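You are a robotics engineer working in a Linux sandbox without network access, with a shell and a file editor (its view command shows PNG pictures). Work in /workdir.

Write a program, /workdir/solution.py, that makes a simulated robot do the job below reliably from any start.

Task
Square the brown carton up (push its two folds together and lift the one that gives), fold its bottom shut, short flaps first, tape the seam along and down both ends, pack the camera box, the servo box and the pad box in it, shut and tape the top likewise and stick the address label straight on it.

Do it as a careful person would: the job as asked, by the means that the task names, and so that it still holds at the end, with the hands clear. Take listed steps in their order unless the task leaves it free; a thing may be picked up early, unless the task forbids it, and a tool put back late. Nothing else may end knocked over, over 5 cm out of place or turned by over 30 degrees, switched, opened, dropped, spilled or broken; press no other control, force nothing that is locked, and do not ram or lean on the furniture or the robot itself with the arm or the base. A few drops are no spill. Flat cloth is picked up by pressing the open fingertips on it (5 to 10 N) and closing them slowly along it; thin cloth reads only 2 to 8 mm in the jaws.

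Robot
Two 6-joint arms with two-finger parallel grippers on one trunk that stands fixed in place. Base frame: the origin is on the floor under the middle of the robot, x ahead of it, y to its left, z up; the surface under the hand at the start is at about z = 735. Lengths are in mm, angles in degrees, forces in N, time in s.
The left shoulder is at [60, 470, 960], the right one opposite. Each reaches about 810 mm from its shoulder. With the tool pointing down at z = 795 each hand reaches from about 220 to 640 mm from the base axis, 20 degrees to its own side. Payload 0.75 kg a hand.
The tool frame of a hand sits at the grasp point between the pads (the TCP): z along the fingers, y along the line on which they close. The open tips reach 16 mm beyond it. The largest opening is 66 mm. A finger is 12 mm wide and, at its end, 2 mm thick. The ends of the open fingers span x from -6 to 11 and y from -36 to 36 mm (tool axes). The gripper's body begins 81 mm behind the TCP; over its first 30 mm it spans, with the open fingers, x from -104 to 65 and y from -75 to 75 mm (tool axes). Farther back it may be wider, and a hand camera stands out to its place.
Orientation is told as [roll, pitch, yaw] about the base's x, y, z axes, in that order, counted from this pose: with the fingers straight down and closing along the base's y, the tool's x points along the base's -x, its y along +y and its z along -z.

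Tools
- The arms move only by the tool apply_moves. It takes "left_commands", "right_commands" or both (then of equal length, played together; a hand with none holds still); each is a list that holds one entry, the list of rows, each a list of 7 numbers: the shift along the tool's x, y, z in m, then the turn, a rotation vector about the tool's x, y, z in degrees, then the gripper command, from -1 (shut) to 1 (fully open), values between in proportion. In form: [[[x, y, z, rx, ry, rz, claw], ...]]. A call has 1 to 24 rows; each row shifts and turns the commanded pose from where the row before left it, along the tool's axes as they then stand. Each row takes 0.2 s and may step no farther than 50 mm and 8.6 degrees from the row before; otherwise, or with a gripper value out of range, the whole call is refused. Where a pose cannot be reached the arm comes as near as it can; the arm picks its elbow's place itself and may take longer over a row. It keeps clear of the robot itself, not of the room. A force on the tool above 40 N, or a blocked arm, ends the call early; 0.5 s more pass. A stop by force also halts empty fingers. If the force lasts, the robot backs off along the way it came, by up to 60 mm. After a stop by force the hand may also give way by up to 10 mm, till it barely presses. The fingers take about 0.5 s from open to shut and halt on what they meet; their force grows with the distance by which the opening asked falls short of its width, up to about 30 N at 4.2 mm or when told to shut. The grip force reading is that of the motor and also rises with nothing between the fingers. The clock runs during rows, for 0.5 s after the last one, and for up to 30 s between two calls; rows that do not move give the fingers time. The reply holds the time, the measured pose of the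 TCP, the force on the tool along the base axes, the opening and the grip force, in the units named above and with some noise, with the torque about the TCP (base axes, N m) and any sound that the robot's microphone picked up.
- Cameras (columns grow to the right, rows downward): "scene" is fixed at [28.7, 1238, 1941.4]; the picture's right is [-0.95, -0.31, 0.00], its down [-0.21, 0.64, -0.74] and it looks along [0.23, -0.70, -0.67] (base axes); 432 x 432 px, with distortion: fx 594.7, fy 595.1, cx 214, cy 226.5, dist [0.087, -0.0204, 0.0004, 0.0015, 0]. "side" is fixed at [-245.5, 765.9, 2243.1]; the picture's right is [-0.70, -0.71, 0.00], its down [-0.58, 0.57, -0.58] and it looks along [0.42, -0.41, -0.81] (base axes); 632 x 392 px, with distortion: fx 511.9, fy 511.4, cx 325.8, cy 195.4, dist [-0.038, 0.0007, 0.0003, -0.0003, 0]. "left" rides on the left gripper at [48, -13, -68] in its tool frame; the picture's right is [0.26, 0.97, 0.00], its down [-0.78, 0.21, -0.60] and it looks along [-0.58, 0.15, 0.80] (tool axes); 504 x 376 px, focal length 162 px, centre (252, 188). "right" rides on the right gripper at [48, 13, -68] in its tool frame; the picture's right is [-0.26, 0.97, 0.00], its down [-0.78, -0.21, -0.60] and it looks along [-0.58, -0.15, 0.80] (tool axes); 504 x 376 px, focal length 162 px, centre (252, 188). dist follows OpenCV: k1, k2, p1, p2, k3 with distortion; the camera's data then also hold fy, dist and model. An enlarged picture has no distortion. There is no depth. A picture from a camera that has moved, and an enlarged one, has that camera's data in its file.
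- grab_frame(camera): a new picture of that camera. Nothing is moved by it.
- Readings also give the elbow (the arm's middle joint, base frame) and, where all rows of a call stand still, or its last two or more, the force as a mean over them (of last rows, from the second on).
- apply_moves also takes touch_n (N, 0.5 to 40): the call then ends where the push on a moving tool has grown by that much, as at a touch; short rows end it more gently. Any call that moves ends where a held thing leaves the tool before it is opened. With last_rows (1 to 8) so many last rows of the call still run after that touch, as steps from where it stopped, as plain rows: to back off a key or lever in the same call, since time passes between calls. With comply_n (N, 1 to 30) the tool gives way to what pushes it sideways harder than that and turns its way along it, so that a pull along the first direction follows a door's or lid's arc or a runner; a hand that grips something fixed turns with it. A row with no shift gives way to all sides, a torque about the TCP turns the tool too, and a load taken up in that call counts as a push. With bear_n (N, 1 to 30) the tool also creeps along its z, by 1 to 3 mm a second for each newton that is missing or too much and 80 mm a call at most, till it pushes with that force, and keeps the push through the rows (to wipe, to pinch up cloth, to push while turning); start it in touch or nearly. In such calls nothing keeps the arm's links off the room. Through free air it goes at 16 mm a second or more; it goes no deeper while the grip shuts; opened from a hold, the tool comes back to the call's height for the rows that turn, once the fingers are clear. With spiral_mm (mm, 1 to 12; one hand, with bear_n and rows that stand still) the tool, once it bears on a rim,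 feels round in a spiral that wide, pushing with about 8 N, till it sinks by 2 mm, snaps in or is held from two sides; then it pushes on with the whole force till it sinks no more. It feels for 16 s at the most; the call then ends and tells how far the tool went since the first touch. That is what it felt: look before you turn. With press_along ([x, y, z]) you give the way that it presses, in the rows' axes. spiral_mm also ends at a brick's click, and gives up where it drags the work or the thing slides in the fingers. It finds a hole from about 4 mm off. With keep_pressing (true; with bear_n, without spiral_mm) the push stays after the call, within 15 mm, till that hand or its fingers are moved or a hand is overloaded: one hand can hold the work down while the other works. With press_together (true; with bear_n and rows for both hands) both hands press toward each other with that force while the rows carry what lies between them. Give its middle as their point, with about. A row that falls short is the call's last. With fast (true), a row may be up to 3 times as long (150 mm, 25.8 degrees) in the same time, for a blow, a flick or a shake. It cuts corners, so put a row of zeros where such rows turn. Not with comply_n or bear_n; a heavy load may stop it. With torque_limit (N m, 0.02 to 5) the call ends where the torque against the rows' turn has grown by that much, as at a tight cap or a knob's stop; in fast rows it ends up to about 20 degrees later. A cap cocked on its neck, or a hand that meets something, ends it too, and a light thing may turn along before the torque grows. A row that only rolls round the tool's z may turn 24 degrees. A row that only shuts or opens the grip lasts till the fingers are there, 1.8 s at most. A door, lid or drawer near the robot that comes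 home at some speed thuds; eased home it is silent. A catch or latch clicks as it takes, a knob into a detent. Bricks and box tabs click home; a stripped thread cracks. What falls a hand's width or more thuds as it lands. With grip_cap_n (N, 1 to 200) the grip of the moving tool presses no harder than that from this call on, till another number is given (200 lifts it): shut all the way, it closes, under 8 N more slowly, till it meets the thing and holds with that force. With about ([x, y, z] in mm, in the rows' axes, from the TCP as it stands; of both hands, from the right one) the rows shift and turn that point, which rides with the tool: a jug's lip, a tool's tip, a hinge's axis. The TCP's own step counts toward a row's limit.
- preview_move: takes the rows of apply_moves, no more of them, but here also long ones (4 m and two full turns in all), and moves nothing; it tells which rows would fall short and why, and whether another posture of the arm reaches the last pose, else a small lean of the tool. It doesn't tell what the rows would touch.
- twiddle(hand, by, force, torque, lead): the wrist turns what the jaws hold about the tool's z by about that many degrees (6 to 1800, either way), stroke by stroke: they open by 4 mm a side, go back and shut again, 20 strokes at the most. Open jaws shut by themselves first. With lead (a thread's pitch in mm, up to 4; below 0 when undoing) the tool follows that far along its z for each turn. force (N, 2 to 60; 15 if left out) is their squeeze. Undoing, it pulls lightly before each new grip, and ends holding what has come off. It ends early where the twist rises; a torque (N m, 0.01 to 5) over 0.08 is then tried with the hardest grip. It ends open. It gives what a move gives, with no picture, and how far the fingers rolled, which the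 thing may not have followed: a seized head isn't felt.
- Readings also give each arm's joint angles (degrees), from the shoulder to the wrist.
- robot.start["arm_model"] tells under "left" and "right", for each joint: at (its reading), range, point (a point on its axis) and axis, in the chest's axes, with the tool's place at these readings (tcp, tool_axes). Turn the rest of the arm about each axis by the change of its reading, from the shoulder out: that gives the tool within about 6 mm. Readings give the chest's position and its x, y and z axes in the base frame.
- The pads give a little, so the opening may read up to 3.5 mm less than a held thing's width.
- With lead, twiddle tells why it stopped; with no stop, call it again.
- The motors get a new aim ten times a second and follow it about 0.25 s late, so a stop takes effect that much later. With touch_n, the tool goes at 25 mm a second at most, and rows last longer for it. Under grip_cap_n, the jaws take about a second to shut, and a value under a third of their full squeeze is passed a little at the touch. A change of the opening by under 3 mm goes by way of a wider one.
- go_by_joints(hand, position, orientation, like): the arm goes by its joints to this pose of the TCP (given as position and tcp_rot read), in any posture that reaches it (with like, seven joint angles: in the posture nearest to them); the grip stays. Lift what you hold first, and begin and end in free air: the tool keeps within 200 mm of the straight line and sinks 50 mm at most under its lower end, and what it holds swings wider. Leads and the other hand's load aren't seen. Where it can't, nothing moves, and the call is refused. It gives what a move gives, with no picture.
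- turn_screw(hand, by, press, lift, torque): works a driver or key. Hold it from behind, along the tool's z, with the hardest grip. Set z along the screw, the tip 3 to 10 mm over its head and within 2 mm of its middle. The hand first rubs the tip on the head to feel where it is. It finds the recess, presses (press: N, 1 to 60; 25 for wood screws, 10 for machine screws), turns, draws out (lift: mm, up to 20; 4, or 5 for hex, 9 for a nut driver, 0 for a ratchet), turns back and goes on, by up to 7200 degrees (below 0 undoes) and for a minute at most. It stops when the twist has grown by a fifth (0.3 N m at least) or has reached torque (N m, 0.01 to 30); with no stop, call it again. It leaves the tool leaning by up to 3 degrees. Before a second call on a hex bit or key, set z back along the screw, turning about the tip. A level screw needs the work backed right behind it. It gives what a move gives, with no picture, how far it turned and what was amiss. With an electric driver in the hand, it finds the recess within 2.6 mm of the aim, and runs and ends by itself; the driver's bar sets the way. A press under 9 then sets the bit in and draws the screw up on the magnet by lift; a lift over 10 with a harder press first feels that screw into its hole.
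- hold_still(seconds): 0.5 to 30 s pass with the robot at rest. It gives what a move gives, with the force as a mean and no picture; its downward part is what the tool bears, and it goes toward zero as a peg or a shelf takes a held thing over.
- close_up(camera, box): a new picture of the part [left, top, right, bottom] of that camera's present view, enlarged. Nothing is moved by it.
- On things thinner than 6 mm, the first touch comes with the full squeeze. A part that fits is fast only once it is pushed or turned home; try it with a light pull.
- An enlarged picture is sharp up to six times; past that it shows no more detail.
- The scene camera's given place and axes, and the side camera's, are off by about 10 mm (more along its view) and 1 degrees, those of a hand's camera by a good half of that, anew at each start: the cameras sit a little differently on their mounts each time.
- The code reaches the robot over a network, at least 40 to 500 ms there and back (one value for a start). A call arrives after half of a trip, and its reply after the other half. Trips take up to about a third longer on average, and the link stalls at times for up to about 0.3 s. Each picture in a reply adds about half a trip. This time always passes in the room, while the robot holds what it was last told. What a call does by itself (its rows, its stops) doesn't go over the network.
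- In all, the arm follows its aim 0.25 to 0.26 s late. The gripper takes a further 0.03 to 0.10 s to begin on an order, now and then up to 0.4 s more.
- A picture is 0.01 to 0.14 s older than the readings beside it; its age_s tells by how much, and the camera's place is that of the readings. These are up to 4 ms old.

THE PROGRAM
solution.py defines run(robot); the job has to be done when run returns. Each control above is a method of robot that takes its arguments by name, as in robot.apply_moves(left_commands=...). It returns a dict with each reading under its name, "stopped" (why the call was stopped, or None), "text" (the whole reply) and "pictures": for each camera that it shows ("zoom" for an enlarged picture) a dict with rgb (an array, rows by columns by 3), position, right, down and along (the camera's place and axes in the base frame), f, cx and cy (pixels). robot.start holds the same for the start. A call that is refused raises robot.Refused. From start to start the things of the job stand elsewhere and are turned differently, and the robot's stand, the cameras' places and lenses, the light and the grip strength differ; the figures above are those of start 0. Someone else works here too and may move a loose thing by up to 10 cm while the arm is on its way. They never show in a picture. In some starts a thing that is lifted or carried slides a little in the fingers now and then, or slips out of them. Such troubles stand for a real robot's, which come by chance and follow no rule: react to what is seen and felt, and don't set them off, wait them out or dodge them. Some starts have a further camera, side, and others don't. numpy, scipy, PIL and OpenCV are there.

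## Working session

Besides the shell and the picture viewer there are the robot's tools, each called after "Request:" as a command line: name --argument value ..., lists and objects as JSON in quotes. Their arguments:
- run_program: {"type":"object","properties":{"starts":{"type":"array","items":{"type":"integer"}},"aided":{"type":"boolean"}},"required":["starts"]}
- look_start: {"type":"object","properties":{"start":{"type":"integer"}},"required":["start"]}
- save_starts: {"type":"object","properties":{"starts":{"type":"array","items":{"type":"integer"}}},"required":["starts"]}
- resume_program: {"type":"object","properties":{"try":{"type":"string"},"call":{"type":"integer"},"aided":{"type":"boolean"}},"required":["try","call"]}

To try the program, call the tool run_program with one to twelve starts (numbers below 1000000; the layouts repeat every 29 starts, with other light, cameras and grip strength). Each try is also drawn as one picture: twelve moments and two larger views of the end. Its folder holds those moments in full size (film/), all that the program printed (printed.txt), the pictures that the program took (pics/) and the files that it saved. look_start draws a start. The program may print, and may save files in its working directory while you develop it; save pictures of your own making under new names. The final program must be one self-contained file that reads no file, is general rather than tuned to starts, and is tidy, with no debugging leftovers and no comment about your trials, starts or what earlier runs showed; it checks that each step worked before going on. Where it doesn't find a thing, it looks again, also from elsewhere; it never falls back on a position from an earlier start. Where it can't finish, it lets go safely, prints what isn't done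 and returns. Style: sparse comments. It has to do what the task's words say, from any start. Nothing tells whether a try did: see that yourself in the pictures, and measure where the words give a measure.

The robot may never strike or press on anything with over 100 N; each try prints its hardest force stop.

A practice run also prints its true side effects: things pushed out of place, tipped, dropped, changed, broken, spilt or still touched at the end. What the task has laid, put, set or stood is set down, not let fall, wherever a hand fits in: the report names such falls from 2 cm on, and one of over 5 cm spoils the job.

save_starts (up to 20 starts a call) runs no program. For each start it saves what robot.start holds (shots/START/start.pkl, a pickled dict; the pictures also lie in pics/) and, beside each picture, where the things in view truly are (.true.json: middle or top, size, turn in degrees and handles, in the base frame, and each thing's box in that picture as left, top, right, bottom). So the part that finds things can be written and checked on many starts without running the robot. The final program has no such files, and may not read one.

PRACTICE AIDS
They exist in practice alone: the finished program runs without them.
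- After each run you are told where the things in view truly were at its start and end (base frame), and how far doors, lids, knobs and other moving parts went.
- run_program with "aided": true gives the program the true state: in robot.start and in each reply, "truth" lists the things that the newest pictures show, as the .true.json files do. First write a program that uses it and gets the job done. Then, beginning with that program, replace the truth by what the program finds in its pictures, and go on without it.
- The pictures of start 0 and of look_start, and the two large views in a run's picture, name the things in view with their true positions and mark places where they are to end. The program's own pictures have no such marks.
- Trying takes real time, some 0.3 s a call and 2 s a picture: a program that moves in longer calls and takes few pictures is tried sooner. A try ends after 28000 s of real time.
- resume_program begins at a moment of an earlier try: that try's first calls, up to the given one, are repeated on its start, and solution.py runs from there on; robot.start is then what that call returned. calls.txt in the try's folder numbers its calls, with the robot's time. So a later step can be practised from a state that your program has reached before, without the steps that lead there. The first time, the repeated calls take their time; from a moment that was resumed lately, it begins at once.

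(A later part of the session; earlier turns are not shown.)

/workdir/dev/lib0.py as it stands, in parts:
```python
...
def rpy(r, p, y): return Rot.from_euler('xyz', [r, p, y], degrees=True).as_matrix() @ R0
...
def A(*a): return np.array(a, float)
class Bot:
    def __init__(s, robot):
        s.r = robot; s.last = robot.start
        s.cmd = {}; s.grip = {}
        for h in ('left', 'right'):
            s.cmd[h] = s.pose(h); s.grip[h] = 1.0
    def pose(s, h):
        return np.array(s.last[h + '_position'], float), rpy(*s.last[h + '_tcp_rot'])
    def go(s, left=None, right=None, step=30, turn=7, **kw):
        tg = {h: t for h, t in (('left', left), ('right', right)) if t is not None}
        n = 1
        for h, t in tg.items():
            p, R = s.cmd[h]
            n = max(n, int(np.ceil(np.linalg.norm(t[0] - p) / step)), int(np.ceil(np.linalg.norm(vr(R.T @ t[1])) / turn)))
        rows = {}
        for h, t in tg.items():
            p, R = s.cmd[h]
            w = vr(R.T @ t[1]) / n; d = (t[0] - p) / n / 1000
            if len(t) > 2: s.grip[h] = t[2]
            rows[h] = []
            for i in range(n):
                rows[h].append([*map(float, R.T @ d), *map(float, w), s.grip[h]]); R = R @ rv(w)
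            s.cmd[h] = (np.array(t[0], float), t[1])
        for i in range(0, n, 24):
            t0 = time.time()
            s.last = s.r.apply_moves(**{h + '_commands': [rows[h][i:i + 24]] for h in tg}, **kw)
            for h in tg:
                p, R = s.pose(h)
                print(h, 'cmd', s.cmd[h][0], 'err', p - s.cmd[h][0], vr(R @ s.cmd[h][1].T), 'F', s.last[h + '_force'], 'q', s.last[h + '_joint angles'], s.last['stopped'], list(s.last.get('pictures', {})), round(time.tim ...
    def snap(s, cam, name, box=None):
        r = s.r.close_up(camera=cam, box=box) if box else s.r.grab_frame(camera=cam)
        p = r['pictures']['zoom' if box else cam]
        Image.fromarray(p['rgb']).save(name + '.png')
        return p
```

Request:
run_program --starts '[0]'

```text
start 0: the program ran to its end; ended at 16 s after 17 calls; force stops 0; side effects: none; picture: runs/003_start0/film.png
truly, at the start (base frame, mm): brown carton middle [361.0, 96.0, 737.0], turned -94.0 degrees; camera box middle [613.0, 236.0, 752.0], turned 89.0 degrees; brown carton inside top [317.0, 99.0, 813.0], turned -94.0 degrees; servo box middle [523.0, 282.0, 755.0], turned -104.0 degrees; pad box middle [439.0, 391.0, 751.0], turned 6.0 degrees; address label middle [498.0, -450.0, 810.0], turned -100.0 degrees; ball of twine middle [435.0, 520.0, 770.0], turned -90.0 degrees; brown carton back bottom flap middle [261.0, -47.0, 746.0], turned to 0.0 degrees (shut 90.0, open 0.0); brown carton back wall middle [350.0, -54.0, 746.0], turned to 178.0 degrees (shut 90.0, open 0.0); brown carton left wall middle [364.0, 131.0, 743.0], turned to 2.0 degrees (shut 90.0, open 0.0); brown carton left top flap middle [449.0, 124.0, 743.0], turned to 0.0 degrees (shut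 90.0, open 0.0); brown carton back top flap middle [438.0, -61.0, 746.0], turned to 0.0 degrees (shut 90.0, open 0.0); brown carton front bottom flap middle [273.0, 103.0, 737.0], turned to 0.0 degrees (shut 90.0, open 0.0); brown carton left bottom flap middle [279.0, 137.0, 743.0], turned to 0.0 degrees (shut 90.0, open 0.0); brown carton front top flap middle [450.0, 89.0, 737.0], turned to 0.0 degrees (shut 90.0, open 0.0); red tape gun middle [433.0, -275.0, 764.0], turned -5.0 degrees
truly, at the end (base frame, mm): brown carton middle [361.0, 96.0, 737.0], turned -94.0 degrees; camera box middle [613.0, 236.0, 752.0], turned 89.0 degrees; brown carton inside top [317.0, 99.0, 813.0], turned -94.0 degrees; servo box middle [523.0, 282.0, 755.0], turned -104.0 degrees; pad box middle [439.0, 391.0, 751.0], turned 6.0 degrees; address label middle [498.0, -450.0, 810.0], turned -100.0 degrees; ball of twine middle [435.0, 520.0, 770.0], turned -90.0 degrees; label feeder middle [531.0, -456.0, 772.0], turned -100.0 degrees; brown carton left wall middle [364.0, 131.0, 743.0], turned to 2.0 degrees (shut 90.0, open 0.0); brown carton left top flap middle [449.0, 124.0, 743.0], turned to 0.0 degrees (shut 90.0, open 0.0); brown carton left bottom flap middle [279.0, 137.0, 743.0], turned to 0.0 degrees (shut 90.0, open 0.0); red tape gun middle [433.0, -275.0, 764.0], turned -5.0 degrees
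truly, parts that move: brown carton back bottom flap turns from 90 (shut) to 0 (open) degrees: 0 at the start, 0 to 0 on the way, 0 at the end; brown carton back wall turns from 90 (shut) to 0 (open) degrees: 178 at the start, 178 to 178 on the way, 178 at the end; brown carton left wall turns from 90 (shut) to 0 (open) degrees: 2 at the start, 2 to 2 on the way, 2 at the end; brown carton left top flap turns from 90 (shut) to 0 (open) degrees: 0 at the start, 0 to 0 on the way, 0 at the end; brown carton back top flap turns from 90 (shut) to 0 (open) degrees: 0 at the start, 0 to 0 on the way, 0 at the end; brown carton front bottom flap turns from 90 (shut) to 0 (open) degrees: 0 at the start, 0 to 0 on the way, 0 at the end; brown carton left bottom flap turns from 90 (shut) to 0 (open) degrees: 0 at the start, 0 to 0 on the way, 0 at the end; brown carton front top flap turns from 90 (shut) to 0 (open) degrees: 0 at the start, 0 to 0 on the way, 0 at the end
left cmd [ 400.  420. 1050.] err [ 2.4 -1.2 -7.4] [-0.1  0.9 -0.2] F [1.6, 0.1, -1.5] q [8.4, -1.8, 0.0, 95.6, 0.2, 87.2, 8.1] None [] 2.06
right cmd [ 360. -290.  930.] err [-2.6  2.  -4.4] [0. 1. 0.] F [4.2, 3.4, 0.3] q [31.2, 4.2, 0.0, 111.5, 0.6, 65.3, 30.9] None [] 2.06
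time_s: 2.7
left_position: [402.4, 418.8, 1042.6]
left_tcp_rot: [-0.1, 0.9, -0.2]
left_force: [1.6, 0.1, -1.5]
left_moment: [0.01, -0.11, 0.02]
left_opening: 65.9
left_gripper_force: 0.0
left_joint angles: [8.4, -1.8, 0.0, 95.6, 0.2, 87.2, 8.1]
left_elbow: [109.9, 463.9, 1260.6]
right_position: [357.4, -288.0, 925.6]
right_tcp_rot: [0.0, 1.0, 0.0]
right_force: [4.2, 3.4, 0.3]
right_moment: [-0.09, 0.06, 0.0]
right_opening: 66.1
right_gripper_force: 0.1
right_joint angles: [31.2, 4.2, 0.0, 111.5, 0.6, 65.3, 30.9]
right_elbow: [130.2, -426.7, 1254.5]
left joints allow a turn about the tool's z of: [180.0, -160.0]
right joints allow a turn about the tool's z of: [140.0, -200.0]
chest position: [0.0, -0.1, 959.9]
chest axes: [[1.0, 0.0, 0.0], [0.0, 1.0, 0.0], [0.0, 0.0, 1.0]]
dict_keys(['stopped', 'text', 'time_s', 'left_position', 'left_tcp_rot', 'left_force', 'left_moment', 'left_opening', 'left_gripper_force', 'left_joint angles', 'left_elbow', 'right_position', 'right_tcp_rot', 'right_force', 'right_moment', 'right_opening', 'right_gripper_force', 'right_joint angles', 'right_elbow', "left joints allow a turn about the tool's z of", "right joints allow a turn about the tool's z of", 'chest position', 'chest axes', 'pictures'])
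right cmd [ 470. -290.  900.] err [-3.9  3.   3.2] [ 0.8 -0.1  0. ] F [-5.9, -1.6, 0.2] q [20.9, 34.5, 0.0, 71.6, 7.6, 92.4, 19.7] None [] 1.42
right cmd [ 560. -290.  860.] err [-1.5  3.7  1.4] [1.1 0.1 0.2] F [-8.3, -1.9, 0.0] q [17.6, 63.7, 0.0, 24.5, 7.4, 110.6, 18.7] None [] 1.62
right cmd [ 450. -450.  930.] err [  1.5   3.  -11. ] [ 1.1  1.8 -0. ] F [5.5, -0.4, 0.4] q [2.7, 12.7, 0.0, 101.1, 1.3, 68.0, 2.2] None [] 2.67
right cmd [ 350. -600. 1050.] err [  1.7  -0.5 -13.9] [ 2.2  1.7 -0. ] F [0.3, 0.0, -2.3] q [-24.9, -5.6, 0.0, 101.2, 1.3, 87.0, -25.0] None [] 2.58
None
```

```bash
cd /workdir; cat runs/003*/printed.txt; ls runs/003*/pics; cat runs/003*/calls.txt
```

```text
left cmd [ 400.  420. 1050.] err [ 2.4 -1.2 -7.4] [-0.1  0.9 -0.2] F [1.6, 0.1, -1.5] q [8.4, -1.8, 0.0, 95.6, 0.2, 87.2, 8.1] None [] 2.06
right cmd [ 360. -290.  930.] err [-2.6  2.  -4.4] [0. 1. 0.] F [4.2, 3.4, 0.3] q [31.2, 4.2, 0.0, 111.5, 0.6, 65.3, 30.9] None [] 2.06
time_s: 2.7
left_position: [402.4, 418.8, 1042.6]
left_tcp_rot: [-0.1, 0.9, -0.2]
left_force: [1.6, 0.1, -1.5]
left_moment: [0.01, -0.11, 0.02]
left_opening: 65.9
left_gripper_force: 0.0
left_joint angles: [8.4, -1.8, 0.0, 95.6, 0.2, 87.2, 8.1]
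left_elbow: [109.9, 463.9, 1260.6]
right_position: [357.4, -288.0, 925.6]
right_tcp_rot: [0.0, 1.0, 0.0]
right_force: [4.2, 3.4, 0.3]
right_moment: [-0.09, 0.06, 0.0]
right_opening: 66.1
right_gripper_force: 0.1
right_joint angles: [31.2, 4.2, 0.0, 111.5, 0.6, 65.3, 30.9]
right_elbow: [130.2, -426.7, 1254.5]
left joints allow a turn about the tool's z of: [180.0, -160.0]
right joints allow a turn about the tool's z of: [140.0, -200.0]
chest position: [0.0, -0.1, 959.9]
chest axes: [[1.0, 0.0, 0.0], [0.0, 1.0, 0.0], [0.0, 0.0, 1.0]]
dict_keys(['stopped', 'text', 'time_s', 'left_position', 'left_tcp_rot', 'left_force', 'left_moment', 'left_opening', 'left_gripper_force', 'left_joint angles', 'left_elbow', 'right_position', 'right_tcp_rot', 'right_force', 'right_moment', 'right_opening', 'right_gripper_force', 'right_joint angles', 'right_elbow', "left joints allow a turn about the tool's z of", "right joints allow a turn about the tool's z of", 'chest position', 'chest axes', 'pictures'])
right cmd [ 470. -290.  900.] err [-3.9  3.   3.2] [ 0.8 -0.1  0. ] F [-5.9, -1.6, 0.2] q [20.9, 34.5, 0.0, 71.6, 7.6, 92.4, 19.7] None [] 1.42
right cmd [ 560. -290.  860.] err [-1.5  3.7  1.4] [1.1 0.1 0.2] F [-8.3, -1.9, 0.0] q [17.6, 63.7, 0.0, 24.5, 7.4, 110.6, 18.7] None [] 1.62
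right cmd [ 450. -450.  930.] err [  1.5   3.  -11. ] [ 1.1  1.8 -0. ] F [5.5, -0.4, 0.4] q [2.7, 12.7, 0.0, 101.1, 1.3, 68.0, 2.2] None [] 2.67
right cmd [ 350. -600. 1050.] err [  1.7  -0.5 -13.9] [ 2.2  1.7 -0. ] F [0.3, 0.0, -2.3] q [-24.9, -5.6, 0.0, 101.2, 1.3, 87.0, -25.0] None [] 2.58
None
000_left.json
000_left.png
000_right.json
000_right.png
000_scene.json
000_scene.png
000_side.json
000_side.png
002_right.json
002_right.png
003_zoom.json
003_zoom.png
006_right.json
006_right.png
007_zoom.json
007_zoom.png
009_right.json
009_right.png
010_zoom.json
010_zoom.png
013_right.json
013_right.png
014_zoom.json
014_zoom.png
016_zoom.json
016_zoom.png
017_zoom.json
017_zoom.png
018_zoom.json
018_zoom.png
019_zoom.json
019_zoom.png
1 2.7 s apply_moves
2 2.9 s grab_frame
3 3.3 s close_up
4 5.1 s apply_moves
5 5.3 s grab_frame
6 5.8 s close_up
7 7.6 s apply_moves
8 7.8 s grab_frame
9 8.3 s close_up
10 10.7 s apply_moves
11 10.9 s grab_frame
12 11.4 s close_up
13 13.9 s apply_moves
14 14.1 s close_up
15 14.6 s close_up
16 15.1 s close_up
17 15.6 s close_up
```

```bash
cd /workdir/dev; cat > mont.py <<'EOF'
import sys, glob, os
from PIL import Image, ImageDraw
def mont(files, out='/tmp/m.png', cols=3, w=None):
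    ims=[Image.open(f).convert('RGB') for f in files]
    if w: ims=[i.resize((w,int(i.height*w/i.width)),Image.LANCZOS) for i in ims]
    W=max(i.width for i in ims); H=max(i.height for i in ims)
    rows=(len(ims)+cols-1)//cols
    M=Image.new('RGB',(W*min(cols,len(ims)),H*rows))
    for k,i in enumerate(ims):
        M.paste(i,((k%cols)*W,(k//cols)*H)); ImageDraw.Draw(M).text(((k%cols)*W+3,(k//cols)*H+3),'/'.join(files[k].split('/')[-2:]).replace('.png','')[-28:],fill=(255,255,0))
    M.save(out)
if __name__=='__main__':
    a=sys.argv[1:]
    cols=int(a[0]); w=int(a[1]) or None
    mont(a[2:],cols=cols,w=w)
EOF
cd ../runs/003*; python3 ../../dev/mont.py 3 0 r1.png r1z.png r2.png r2z.png r4.png r4z.png; cp /tmp/m.png /tmp/a.png; python3 ../../dev/mont.py 2 0 s1.png s2.png s3.png s4.png
```

```text
(no output)
```

View /tmp/a.png

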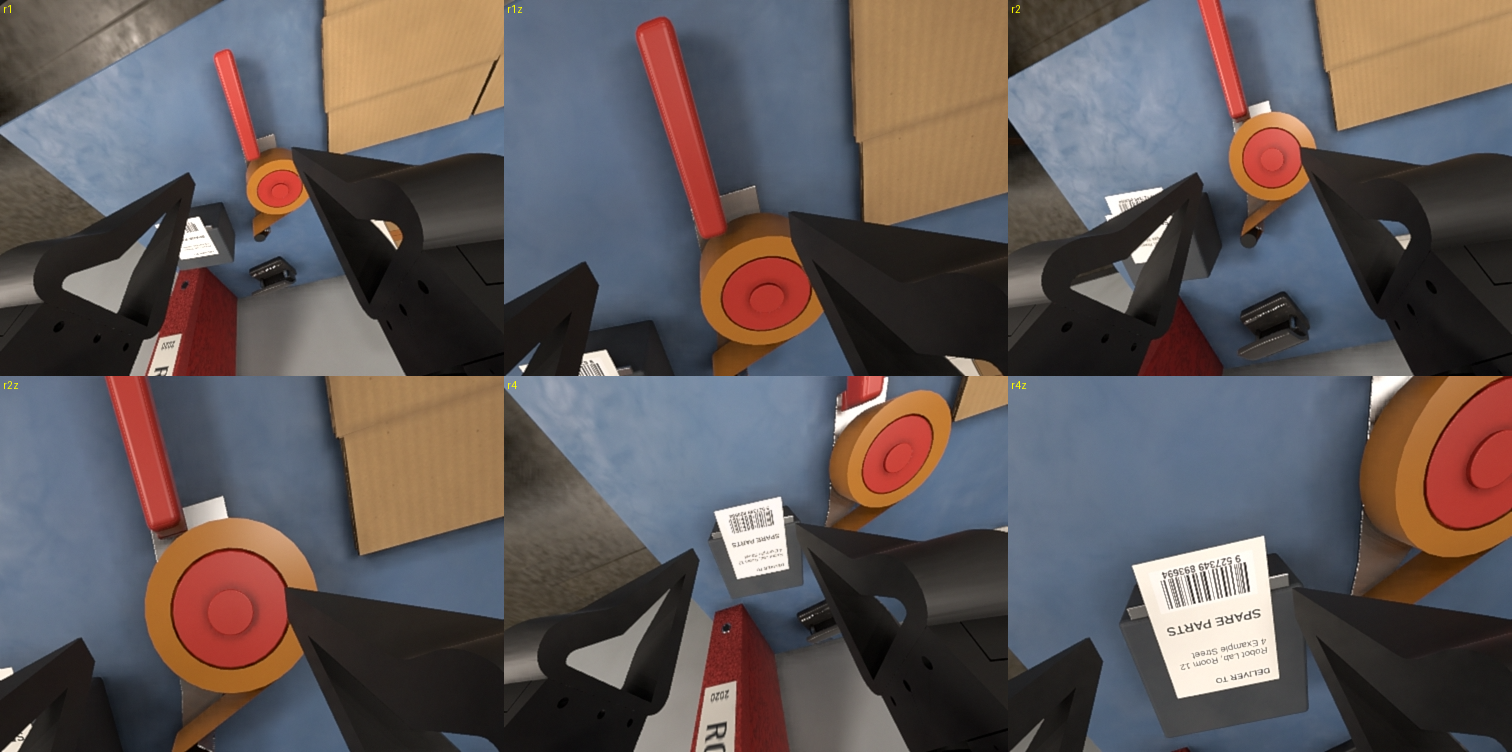

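View /tmp/m.png

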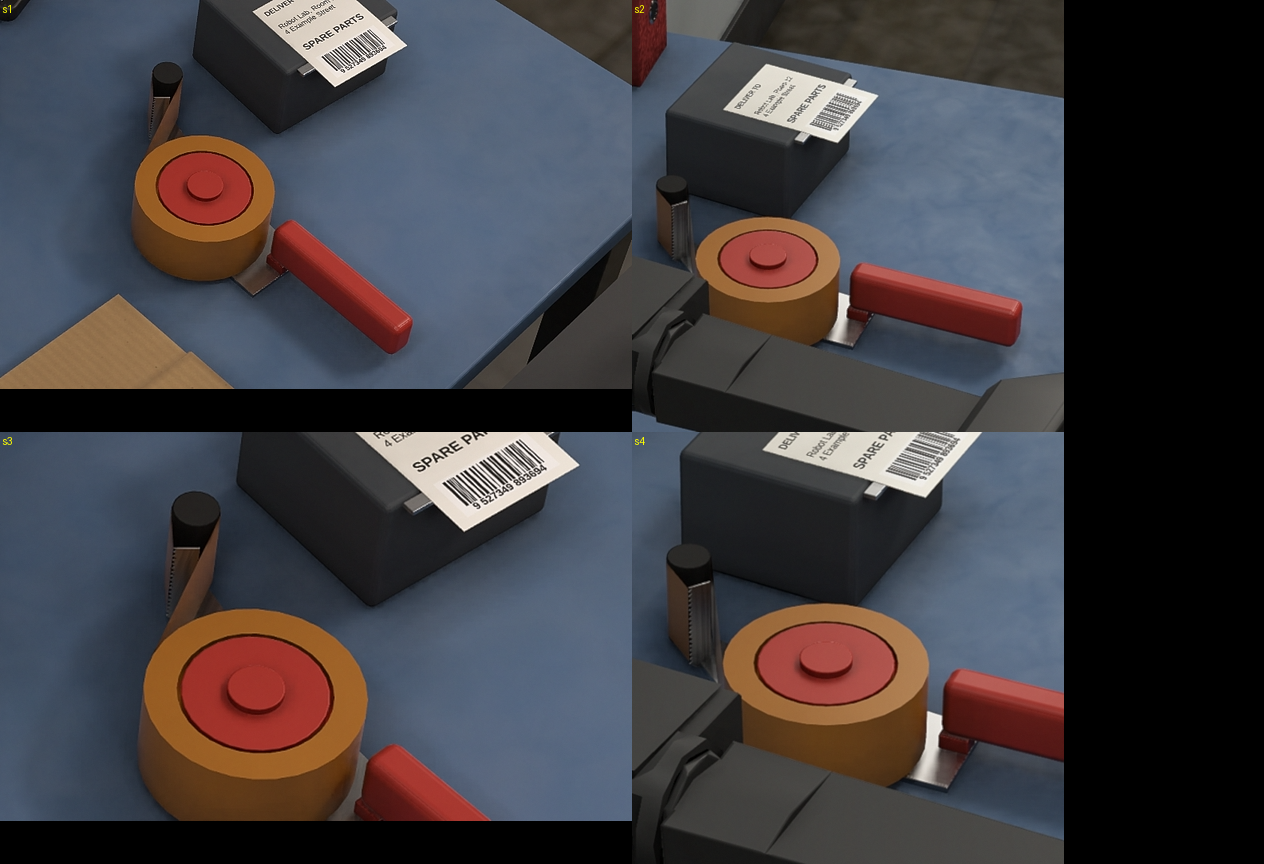

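```bash
cd /workdir/dev; python3 - <<'EOF'
s=open('lib0.py').read()
s=s.replace("                print(h, 'cmd'","                log(h, 'cmd'")
s=s.replace("class Bot:","def log(*a):\n    with open('log.txt','a') as f: print(*a,file=f)\nclass Bot:")
s+='''    def zoom_at(s, cam, name, P, half):
        p = s.r.grab_frame(camera=cam)['pictures'][cam]
        d = np.array(P) - p['position']; z = d @ p['along']
        u, v = p['cx'] + p['f'] * (d @ p['right']) / z, p['cy'] + p['f'] * (d @ p['down']) / z
        k = half * p['f'] / z
        H, W = p['rgb'].shape[:2]
        return s.snap(cam, name, [int(max(0, u - k)), int(max(0, v - k)), int(min(W, u + k)), int(min(H, v + k))])
'''
open('lib0.py','w').write(s)
EOF
cat > e1.py <<'EOF'
def run(robot):
    b = Bot(robot)
    b.go(right=(A(400,-290,930), rpy(0,0,0)), left=(A(400,420,1050), rpy(0,0,0)))
    N=A(565,-305,770)
    b.go(right=(A(620,-320,840), rpy(0,0,0)))
    b.zoom_at('right','r1',N,50)
    b.go(right=(A(650,-320,840), rpy(0,0,0)))
    b.zoom_at('right','r2',N,50)
    b.go(right=(A(590,-230,860), rpy(0,0,-80)))
    b.go(right=(A(590,-220,800), rpy(0,0,-80)))
    b.zoom_at('right','r3',N,60)
    b.go(right=(A(590,-200,860), rpy(0,0,-80)))
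    b.go(right=(A(640,-270,860), rpy(0,0,-140)))
    b.go(right=(A(630,-270,800), rpy(0,0,-140)))
    b.zoom_at('right','r4',N,60)
    b.go(right=(A(600,-270,880), rpy(0,0,-140)))
    b.go(right=(A(550,-350,880), rpy(0,0,0)))
    b.go(right=(A(550,-350,850), rpy(0,0,70)))
    b.zoom_at('right','r5',N,60)
    b.go(right=(A(550,-350,900), rpy(0,0,0)))
    b.go(right=(A(400,-450,900), rpy(0,0,0)))
    b.go(right=(A(400,-450,790), rpy(0,0,0)))
    b.zoom_at('right','r6',A(470,-445,800),70)
EOF
cat lib0.py e1.py > ../solution.py
```

```text
(no output)
```

Request:
run_program --starts '[0]'

```text
start 0: the program ran to its end; ended at 36 s after 26 calls; force stops 1, the hardest at 61 N; side effects: pk label is still touched; picture: runs/004_start0/film.png
truly, at the start (base frame, mm): brown carton middle [361.0, 96.0, 737.0], turned -94.0 degrees; camera box middle [613.0, 236.0, 752.0], turned 89.0 degrees; brown carton inside top [317.0, 99.0, 813.0], turned -94.0 degrees; servo box middle [523.0, 282.0, 755.0], turned -104.0 degrees; pad box middle [439.0, 391.0, 751.0], turned 6.0 degrees; address label middle [498.0, -450.0, 810.0], turned -100.0 degrees; ball of twine middle [435.0, 520.0, 770.0], turned -90.0 degrees; brown carton back bottom flap middle [261.0, -47.0, 746.0], turned to 0.0 degrees (shut 90.0, open 0.0); brown carton back wall middle [350.0, -54.0, 746.0], turned to 178.0 degrees (shut 90.0, open 0.0); brown carton left wall middle [364.0, 131.0, 743.0], turned to 2.0 degrees (shut 90.0, open 0.0); brown carton left top flap middle [449.0, 124.0, 743.0], turned to 0.0 degrees (shut 90.0, open 0.0); brown carton back top flap middle [438.0, -61.0, 746.0], turned to 0.0 degrees (shut 90.0, open 0.0); brown carton front bottom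 flap middle [273.0, 103.0, 737.0], turned to 0.0 degrees (shut 90.0, open 0.0); brown carton left bottom flap middle [279.0, 137.0, 743.0], turned to 0.0 degrees (shut 90.0, open 0.0); brown carton front top flap middle [450.0, 89.0, 737.0], turned to 0.0 degrees (shut 90.0, open 0.0); red tape gun middle [433.0, -275.0, 764.0], turned -5.0 degrees
truly, at the end (base frame, mm): brown carton middle [361.0, 96.0, 737.0], turned -94.0 degrees; camera box middle [613.0, 236.0, 752.0], turned 89.0 degrees; brown carton inside top [317.0, 99.0, 813.0], turned -94.0 degrees; servo box middle [523.0, 282.0, 755.0], turned -104.0 degrees; pad box middle [439.0, 391.0, 751.0], turned 6.0 degrees; address label middle [498.0, -450.0, 811.0], turned -100.0 degrees; label feeder middle [531.0, -456.0, 772.0], turned -100.0 degrees; red tape gun middle [433.0, -275.0, 764.0], turned -5.0 degrees; ball of twine middle [435.0, 520.0, 770.0], turned -90.0 degrees; second hole punch lever middle [785.0, -373.0, 793.0], turned to -0.0 degrees (shut 0.0, open 16.0); box file middle [795.0, -580.0, 915.0], turned -90.0 degrees; hole punch middle [795.0, -370.0, 754.0], turned -75.0 degrees; brown carton left wall middle [364.0, 131.0, 743.0], turned to 2.0 degrees (shut 90.0, open 0.0); brown carton left top flap middle [449.0, 124.0, 743.0], turned to 0.0 degrees (shut 90.0, open 0.0); brown carton left bottom flap middle [279.0, 137.0, 743.0], turned to 0.0 degrees (shut 90.0, open 0.0); brown carton back top flap middle [438.0, -61.0, 746.0], turned to 0.0 degrees (shut 90.0, open 0.0)
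truly, parts that move: brown carton back bottom flap turns from 90 (shut) to 0 (open) degrees: 0 at the start, 0 to 0 on the way, 0 at the end; brown carton back wall turns from 90 (shut) to 0 (open) degrees: 178 at the start, 178 to 178 on the way, 178 at the end; brown carton left wall turns from 90 (shut) to 0 (open) degrees: 2 at the start, 2 to 2 on the way, 2 at the end; brown carton left top flap turns from 90 (shut) to 0 (open) degrees: 0 at the start, 0 to 0 on the way, 0 at the end; brown carton back top flap turns from 90 (shut) to 0 (open) degrees: 0 at the start, 0 to 0 on the way, 0 at the end; brown carton front bottom flap turns from 90 (shut) to 0 (open) degrees: 0 at the start, 0 to 0 on the way, 0 at the end; brown carton left bottom flap turns from 90 (shut) to 0 (open) degrees: 0 at the start, 0 to 0 on the way, 0 at the end; brown carton front top flap turns from 90 (shut) to 0 (open) degrees: 0 at the start, 0 to 0 on the way, 0 at the end
```

```bash
cd /workdir/runs/004*; cut -c1-150 log.txt;  python3 ../../dev/mont.py 3 0 r?.png
```

```text
left cmd [ 400.  420. 1050.] err [ 2.4 -0.6 -7.8] [-0.1  1.  -0.2] F [1.0, 0.1, -2.1] q [8.2, -1.8, 0.0, 95.6, 0.3, 87.2, 8.0] None [] 4.94
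right cmd [ 400. -290.  930.] err [-2.2 -1.1 -6.3] [0.2 1.1 0.2] F [4.3, 3.2, 0.7] q [27.6, 10.1, 0.0, 103.9, 0.8, 67.0, 27.0] None [] 4.95
right cmd [ 620. -320.  840.] err [-2.8  4.1  1.1] [0.9 0.4 0.1] F [-8.9, -2.3, 0.3] q [15.1, 55.6, 0.0, 42.0, 1.0, 82.6, 14.8] None [] 3.63
right cmd [ 650. -320.  840.] err [-6.9  3.4  4.7] [ 1.2 -0.7  0. ] F [-4.0, -0.6, 0.9] q [14.4, 69.1, 0.0, 14.6, 1.0, 95.4, 14.4] None [] 1.73
right cmd [ 590. -230.  860.] err [-10.7   0.3 -21.1] [-0.2  2.1  0. ] F [11.5, 3.9, -0.2] q [24.6, 55.9, 0.0, 41.9, 0.8, 84.2, 104.4] None [] 2.56
right cmd [ 590. -220.  800.] err [-6.7  2.8  8.5] [ 0.9 -0.3 -0.1] F [2.7, 1.7, 1.1] q [25.5, 57.7, 0.0, 44.2, 0.7, 77.4, 105.4] None [] 1.97
right cmd [ 590. -200.  860.] err [-10.1  -0.3  -2.5] [ 0.5  0.6 -0.1] F [-8.5, -5.0, -0.4] q [27.2, 58.4, 0.0, 33.5, 0.8, 88.5, 107.2] None [] 1.33
right cmd [ 640. -270.  860.] err [-29.6  26.5 -16. ] [ 0.5  1.4 20.3] F [3.7, 2.0, -2.2] q [22.1, 68.3, 0.0, 16.4, 0.8, 96.5, 141.8] None [] 2.01
right cmd [ 630. -270.  800.] err [-33.6  20.5 -22.6] [ 0.3  2.5 20. ] F [9.6, 3.5, -1.9] q [22.1, 63.6, 0.0, 38.6, 0.8, 80.2, 141.9] None [] 1.86
right cmd [ 600. -270.  880.] err [-24.3  12.7 -18. ] [ 0.6  1.2 20. ] F [7.7, 3.0, -0.2] q [22.1, 49.0, 0.0, 50.6, 0.8, 81.4, 142.0] None [] 1.42
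right cmd [ 550. -350.  880.] err [  3.5  -0.8 -17.1] [ 0.9  1.7 20. ] F [6.9, 1.7, -0.4] q [13.2, 37.6, 0.0, 71.6, 1.0, 72.5, -7.2] None [] 3.97
right cmd [ 550. -350.  850.] err [9.2 0.1 5.4] [ 1.1 -0.8 19.9] F [1.6, 0.9, 2.1] q [13.1, 37.5, 0.0, 73.3, 1.0, 68.4, -77.1] None [] 2.81
right cmd [ 550. -350.  900.] err [  1.4  -1.6 -22.1] [ 0.9  2.1 20.5] F [0.0, -0.7, -2.2] q [13.1, 36.5, 0.0, 70.7, 1.1, 75.0, -7.7] None [] 2.38
right cmd [ 400. -450.  900.] err [ 50.5 -44.9 -12.9] [ 1.7  1.1 20. ] F [6.1, 0.1, -1.5] q [-4.3, 15.1, 0.0, 104.4, 1.6, 62.1, -25.1] None [] 2.36
right cmd [ 400. -450.  790.] err [ 53.7 -45.6  33.1] [ 1.7 -2.1 20.8] F [-3.4, 0.6, 8.2] q [-4.8, 20.9, 0.0, 110.1, 3.0, 47.6, -27.7] stopped in row 
```

View /tmp/m.png

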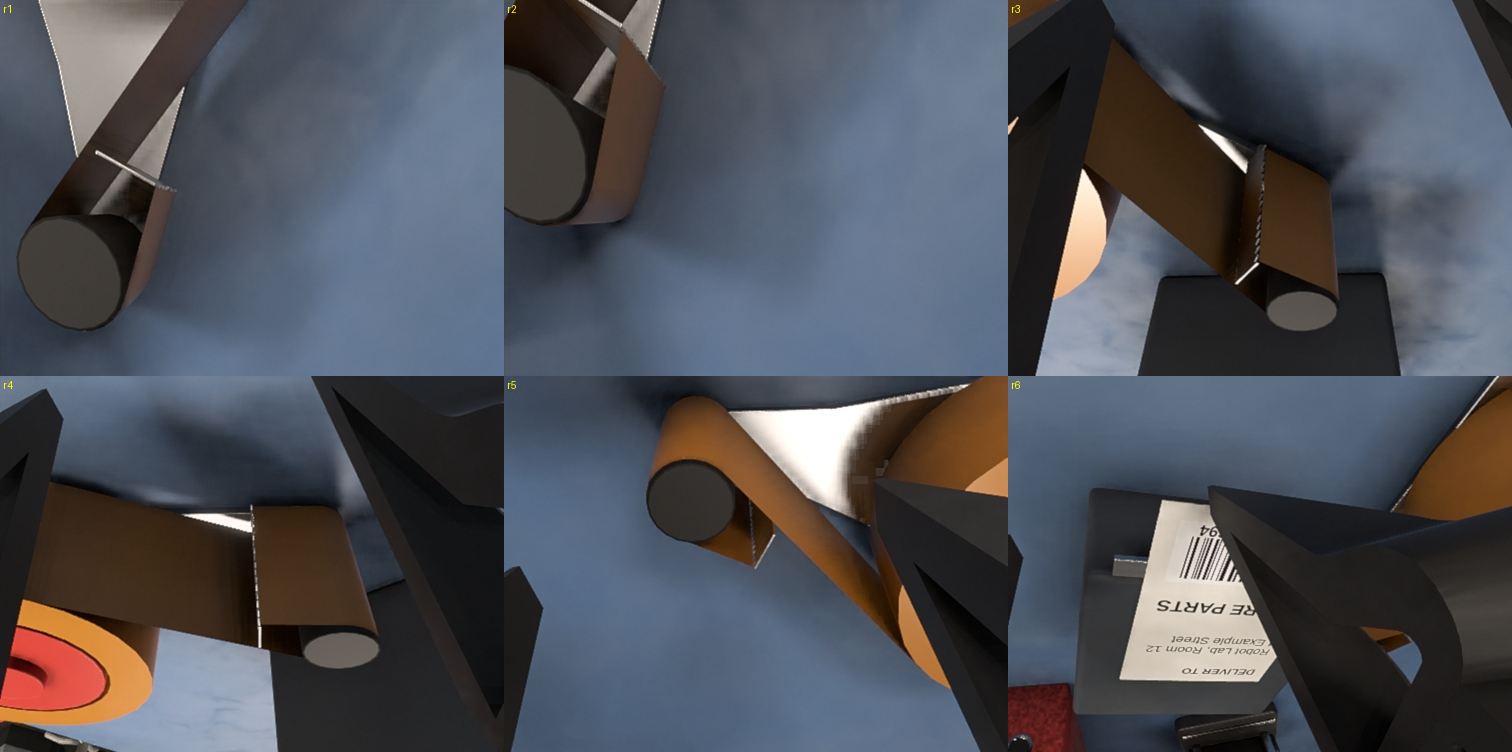

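```bash
cd /workdir; tail -1 runs/004*/log.txt | cut -c140-; python3 dev/mont.py 5 320 shots/?/pics/000_scene.png; python3 -c "
import pickle
for i in range(10):
    s=pickle.load(open(f'shots/{i}/start.pkl','rb'))
    p=s['pictures']['scene']
    print(i,p['position'],p['f'],p['rgb'].shape,s['pictures']['left']['f'],s['pictures']['left']['rgb'].shape,s['left_position'],s['right_position'],s['arm_model']['left']['point'][1],s['chest position'])
"
```

```text
ped in row 4 (right hand): the force on the tool passed its limit at 61 N (the readings are from after the stop); the commanded pose is now the measured one [] 1.85
0 [  28.7 1238.  1941.4] 594.7 (432, 432, 3) 161.6 (376, 504, 3) [408.5, 330.2, 1008.8] [287.6, -37.4, 1054.9] [60.0, 470.0, 0.0] [0.0, -0.1, 959.9]
1 [-392.4 -414.1 1719.1] 558.4 (432, 432, 3) 161.6 (376, 504, 3) [289.6, 401.8, 1048.1] [353.4, 10.5, 965.5] [60.0, 470.0, 0.0] [0.1, -0.1, 959.9]
2 [-102.8  389.9 1619.3] 470.6 (432, 432, 3) 161.6 (376, 504, 3) [382.5, 435.5, 995.0] [288.6, 18.7, 942.5] [60.0, 470.0, 0.0] [-0.0, -0.0, 959.8]
3 [  81.5  856.1 1650.7] 594.7 (432, 432, 3) 161.6 (376, 504, 3) [370.1, 196.2, 1025.0] [342.7, -88.6, 1003.4] [60.0, 470.0, 0.0] [-0.0, -0.0, 960.0]
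4 [ 299.6  690.9 1524.1] 475.4 (432, 432, 3) 161.6 (376, 504, 3) [308.3, 320.1, 1020.8] [351.6, -41.0, 1008.7] [60.0, 470.0, 0.0] [-0.1, -0.1, 960.0]
5 [-190.8  457.6 1364.4] 451.9 (432, 432, 3) 161.6 (376, 504, 3) [370.3, 288.6, 990.0] [346.0, -73.3, 986.5] [60.0, 470.0, 0.0] [0.1, -0.2, 959.9]
6 [ 343.3 -601.  1509.1] 473.9 (432, 432, 3) 161.6 (376, 504, 3) [397.3, 409.0, 977.4] [289.9, 3.3, 1055.5] [60.0, 470.0, 0.0] [-0.0, 0.1, 960.1]
7 [-192.3  756.4 2235.6] 594.7 (432, 432, 3) 161.6 (376, 504, 3) [330.5, 256.9, 1058.2] [289.2, -4.2, 943.2] [60.0, 470.0, 0.0] [0.1, -0.1, 960.0]
8 [ 184.3 -907.3 1741.2] 594.7 (432, 432, 3) 161.6 (376, 504, 3) [433.1, 337.5, 1045.0] [287.8, -35.1, 1039.5] [60.0, 470.0, 0.0] [0.1, -0.1, 959.8]
9 [-147.8  910.8 1648.6] 594.7 (432, 432, 3) 161.6 (376, 504, 3) [435.1, 398.0, 977.1] [353.0, -24.6, 991.0] [60.0, 470.0, 0.0] [0.1, -0.0, 960.1]
```

View /tmp/m.png

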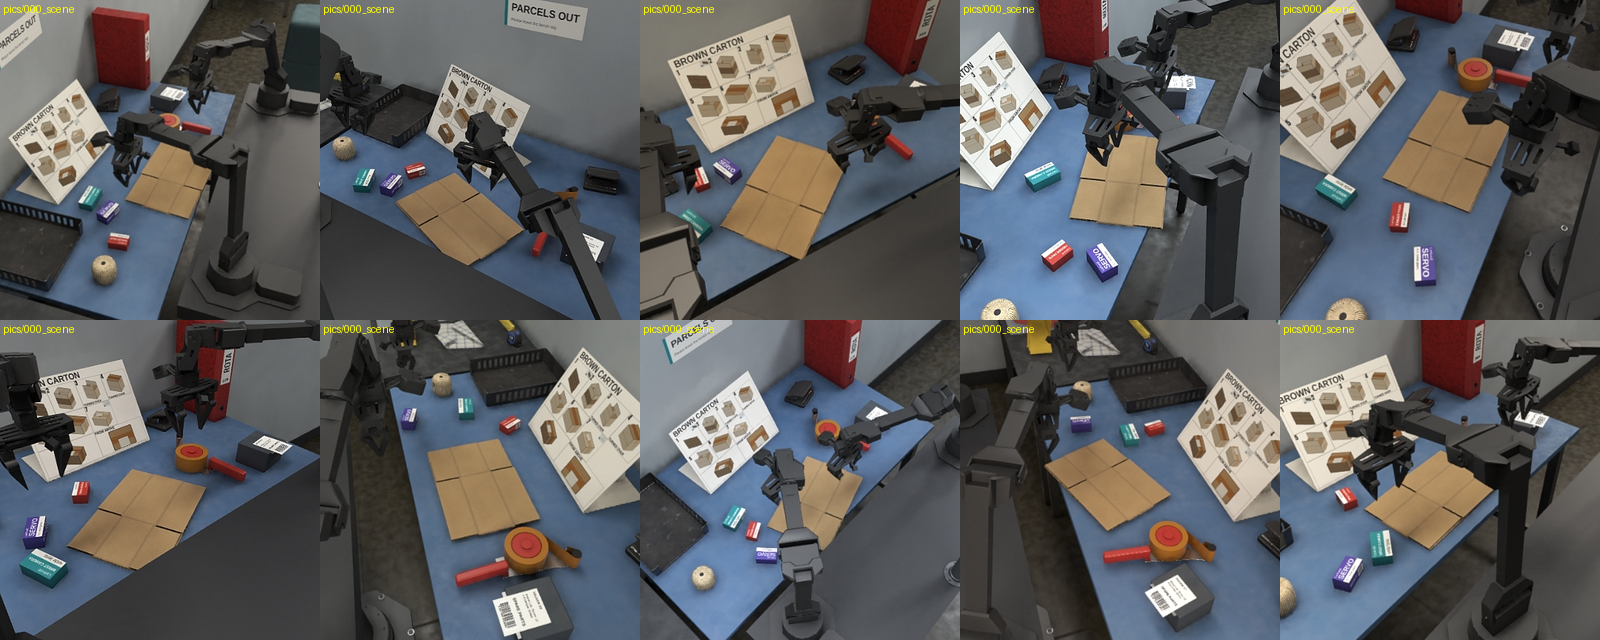

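```bash
cd /workdir; cat > dev/ortho.py <<'EOF'
import numpy as np, cv2, pickle
def proj(p,P):
    d=P-p['position']; z=d@p['along']; x=(d@p['right'])/z; y=(d@p['down'])/z
    if 'dist' in p:
        k1,k2,p1,p2,k3=p['dist']; r2=x*x+y*y; g=1+k1*r2+k2*r2*r2+k3*r2**3
        x,y=x*g+2*p1*x*y+p2*(r2+2*x*x), y*g+p1*(r2+2*y*y)+2*p2*x*y
    return np.stack([p['cx']+p['f']*x,p['cy']+p.get('fy',p['f'])*y],-1),z
def ortho(p,z=735,x0=100,x1=950,y0=-700,y1=750,s=3):
    X,Y=np.meshgrid(np.arange(x1,x0,-s),np.arange(y1,y0,-s),indexing='ij')
    uv,zz=proj(p,np.stack([X,Y,X*0+z],-1).astype(float))
    uv[zz<1]=-1
    im=cv2.remap(p['rgb'],uv[...,0].astype('f4'),uv[...,1].astype('f4'),cv2.INTER_LINEAR)
    for x in range(200,x1,100): cv2.line(im,(0,int((x1-x)/s)),(8,int((x1-x)/s)),(255,255,0)); cv2.putText(im,str(x),(10,int((x1-x)/s)+4),0,.3,(255,255,0))
    for y in range(-600,y1,200): cv2.putText(im,'|'+str(y),(int((y1-y)/s),im.shape[0]-3),0,.3,(255,255,0))
    return im
if __name__=='__main__':
    ims=[]
    for i in range(9):
        s=pickle.load(open(f'shots/{i}/start.pkl','rb'))
        ims.append(ortho(s['pictures']['side']))
    cv2.imwrite('/tmp/m.png',np.vstack([np.hstack(ims[k:k+3]) for k in (0,3,6)])[...,::-1])
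EOF
python3 dev/ortho.py
```

```text
(no output)
```

View /tmp/m.png

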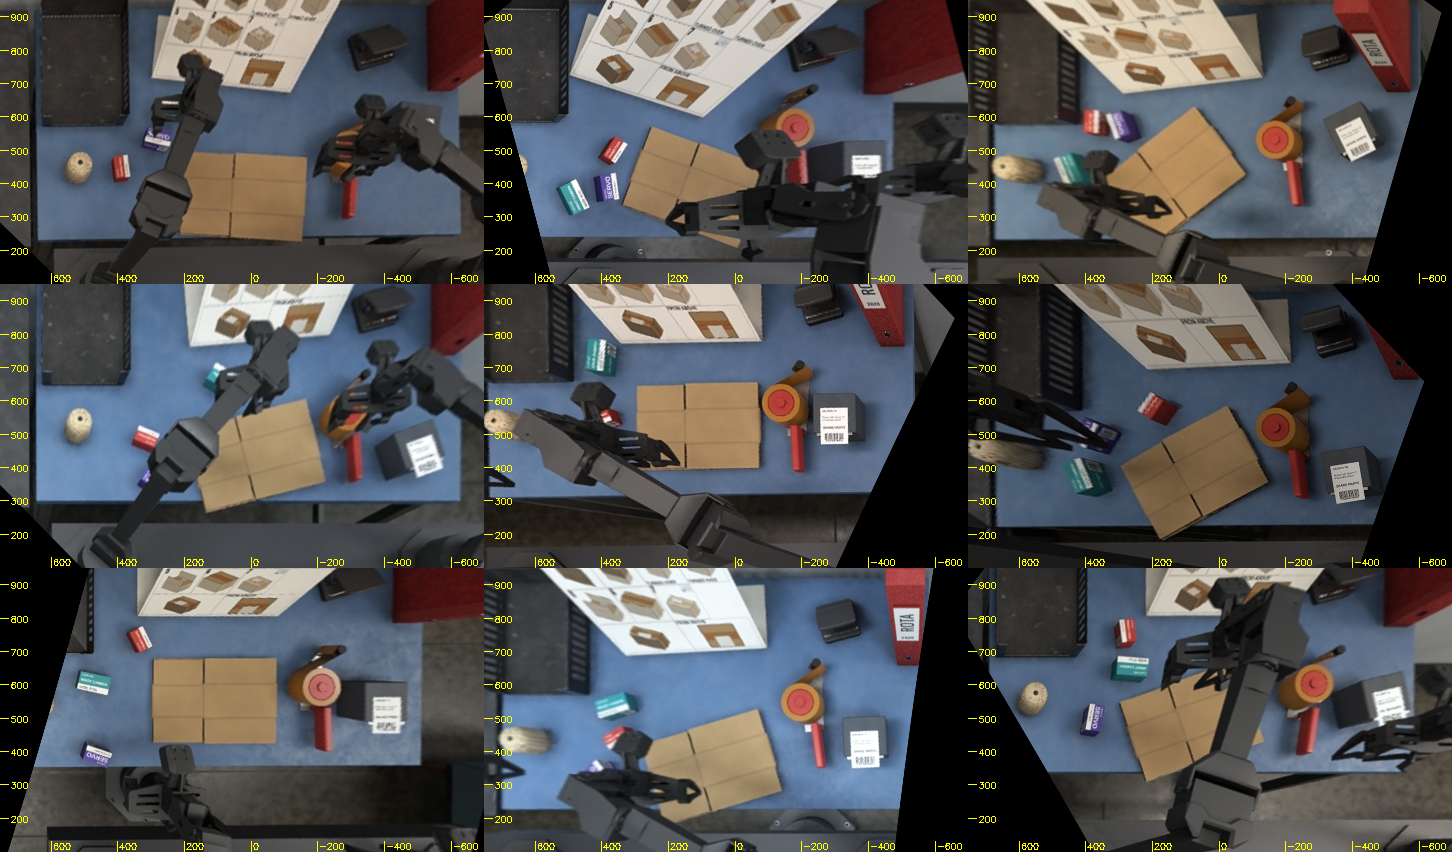

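```bash
cd /workdir/dev; cat > kin.py <<'EOF'
import time, pickle
import numpy as np
import cv2
from PIL import Image
from scipy.spatial.transform import Rotation as Rot
np.set_printoptions(precision=1, suppress=True, linewidth=200)
R0 = np.diag([-1.0, 1.0, -1.0])
EX, EY, EZ = np.eye(3)
def A(*a): return np.array(a, float)
def unit(v): return np.asarray(v, float) / np.linalg.norm(v)
def rpy(r, p, y): return Rot.from_euler('xyz', [r, p, y], degrees=True).as_matrix() @ R0
def to_rpy(R): return Rot.from_matrix(R @ R0).as_euler('xyz', degrees=True)
def rv(v): return cv2.Rodrigues(np.radians(np.asarray(v, float)))[0]
def vr(R): return np.degrees(Rot.from_matrix(R).as_rotvec())
def rx(a): return rv([a, 0, 0])
def ry(a): return rv([0, a, 0])
def rz(a): return rv([0, 0, a])
SIDE = {'left': 1.0, 'right': -1.0}
UPPER, FORE, HAND = np.hypot(60, 300), 300.0, 200.0
BEND = np.degrees(np.arctan2(60, 300))
QLO, QHI = A(-175, -104, 2, -175, -105, -175), A(175, 70, 178, 175, 126, 175)
TOOL = np.array([[0, 0, 1.0], [0, 1, 0], [-1, 0, 0]])
def shoulder(h): return A(60, 470 * SIDE[h], 960)
def chain(h, q):
    m = -SIDE[h]
    S = shoulder(h)
    R1 = rz(m * q[0]); R2 = R1 @ ry(q[1])
    E = S + R2 @ A(60, 0, 300)
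    R3 = R2 @ ry(q[2] - 90)
    W = E + R3 @ A(FORE, 0, 0)
    R4 = R3 @ rx(m * q[3]); R5 = R4 @ ry(q[4]); R6 = R5 @ rx(m * q[5])
    axes = np.array([m * EZ, R1[:, 1], R1[:, 1], m * R3[:, 0], R4[:, 1], m * R5[:, 0]])
    return W + HAND * R6[:, 0], R6 @ TOOL, axes, np.array([S, S, E, W, W, W])
def fk(h, q): return chain(h, q)[:2]
def ik(h, p, R, near=None):
    m = -SIDE[h]
    w = p - HAND * R[:, 2] - shoulder(h)
    r, d = np.hypot(w[0], w[1]), np.linalg.norm(w)
    yaw = np.degrees(np.arctan2(w[1], w[0]))
    c = (UPPER ** 2 + d * d - FORE ** 2) / (2 * UPPER * d)
    up = np.degrees(np.arctan2(r, w[2]) - np.arccos(np.clip(c, -1, 1)))
    e = UPPER * A(np.sin(np.radians(up)), np.cos(np.radians(up)))
    q2 = up - BEND
    q3 = np.degrees(np.arctan2(r - e[0], w[2] - e[1])) - q2
    M = (rz(yaw) @ ry(q2 + q3 - 90)).T @ R @ TOOL.T
    b = np.degrees(np.arccos(np.clip(M[0, 0], -1, 1)))
    a = np.degrees(np.arctan2(M[1, 0], -M[2, 0])); g = np.degrees(np.arctan2(M[0, 1], M[0, 2]))
    wrap = lambda x: (x + 180) % 360 - 180
    sols = [A(m * yaw, q2, q3, m * a, b, m * g), A(m * yaw, q2, q3, m * wrap(a + 180), -b, m * wrap(g + 180))]
    if near is None: return sols[0]
    for s in sols: s[3:] = near[3:] + wrap(s[3:] - near[3:])
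    return min(sols, key=lambda s: np.abs(s - near).sum())
def margin(q): return min((q - QLO).min(), (QHI - q).min())
def log(*a):
    with open('log.txt', 'a') as f: print(*a, file=f)
EOF
python3 - <<'EOF'
exec(open('/workdir/dev/kin.py').read())
for i in range(3):
    s=pickle.load(open(f'/workdir/shots/{i}/start.pkl','rb'))
    for h in SIDE:
        q=np.delete(s['arm_model'][h]['at'],2)
        p,R=fk(h,q); print(p-s[h+'_position'], to_rpy(R)-s[h+'_tcp_rot'], ik(h,p,R)-q)
print(ik('right',*fk('right',A(10,20,80,50,60,-30))), ik('left',*fk('left',A(10,20,80,50,60,-30))))
EOF
cat > e1.py <<'EOF'
def extra(r):
    import re
    return [l for l in r['text'].split('\n') if not re.match(r'(left|right|chest|time_s)[_ :](position|tcp_rot|force|moment|opening|gripper_force|joint|elbow|axes|joints| )', l)], r['stopped']
def run(robot):
    def show(tag, r):
        log(tag, r.get('time_s'), r.get('right_position'), r.get('right_tcp_rot'), r.get('right_force'), r.get('right_opening'), extra(r))
    r = robot.preview_move(right_commands=[[[0,0,0,0,0,0,1]]]); log(r)
    r = robot.preview_move(right_commands=[[[-0.5,0,0,0,0,0,1]]]); log(r)
    r = robot.preview_move(right_commands=[[[0,0.8,0,0,0,0,1]]]); log(r)
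    r = robot.go_by_joints(hand='right', position=[330,-400,850], orientation=[0,0,0]); show('gbj', r)
    r = robot.apply_moves(right_commands=[[[0,0,0,0,0,0,-1]]*3]); show('still', r)
    r = robot.preview_move(right_commands=[[[0,0,2,0,0,0,1]]]); log(r)
    r = robot.apply_moves(right_commands=[[[0,0,0.01,0,0,0,-1]]*5]); show('down50', r)
    r = robot.apply_moves(right_commands=[[[0,0,0.005,0,0,0,-1]]*20], touch_n=6); show('touch', r)
    r = robot.apply_moves(right_commands=[[[0,0,0,0,0,0,-1]]*3]); show('still', r)
    r = robot.apply_moves(right_commands=[[[0,0,0.005,0,0,0,-1]]*1]); show('d5', r)
    r = robot.apply_moves(right_commands=[[[0,0,0.005,0,0,0,-1]]*1]); show('d5', r)
    r = robot.apply_moves(right_commands=[[[0,0,0.005,0,0,0,-1]]*1]); show('d5', r)
    r = robot.apply_moves(right_commands=[[[0,0,0.005,0,0,0,-1]]*1]); show('d5', r)
    r = robot.apply_moves(right_commands=[[[0,0,-0.01,0,0,0,-1]]*6]); show('up60', r)
    r = robot.apply_moves(right_commands=[[[0,0,0,0,0,0,-1]]*10], bear_n=8); show('bear', r)
    r = robot.apply_moves(right_commands=[[[0,0,0,0,0,0,-1]]*10], bear_n=8, keep_pressing=True); show('bear', r)
    r = robot.hold_still(seconds=1); show('hold', r)
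    r = robot.apply_moves(right_commands=[[[0,0,-0.01,0,0,0,-1]]*6]); show('up60', r)
    r = robot.go_by_joints(hand='right', position=[330,-400,850], orientation=[0,0,0]); show('gbj', r)
    r = robot.go_by_joints(hand='right', position=[330,-400,950], orientation=[0,0,0]); show('gbj', r)
    r = robot.apply_moves(right_commands=[[[-0.03,0,0,0,0,0,-1]]*14]); show('far', r)
    r = robot.apply_moves(right_commands=[[[0.03,0,0,0,0,0,-1]]*10]); show('back300', r)
EOF
cat kin.py e1.py > ../solution.py
```

```text
[ 0.3 -0.1 -0.2] [-0.  0. -0.] [ 0. -0. -0.  0.  0.  0.]
[ 0.1  0.5 -0.6] [0.  0.1 0.1] [-0. -0. -0.  0.  0.  0.]
[ 0.4 -0.  -0.2] [ 0.   0.  -0.1] [0. 0. 0. 0. 0. 0.]
[ 0.   0.3 -0.7] [-0.   0.1  0.1] [ 0. -0.  0.  0. -0.  0.]
[ 0.2 -0.1 -0.2] [-0.   0.1 -0. ] [ 0.  0.  0.  0. -0.  0.]
[ 0.   0.3 -0.5] [-0.   0.1 -0. ] [ 0. -0.  0. -0. -0.  0.]
[ 10.  20.  80.  50.  60. -30.] [ 10.  20.  80.  50.  60. -30.]
```

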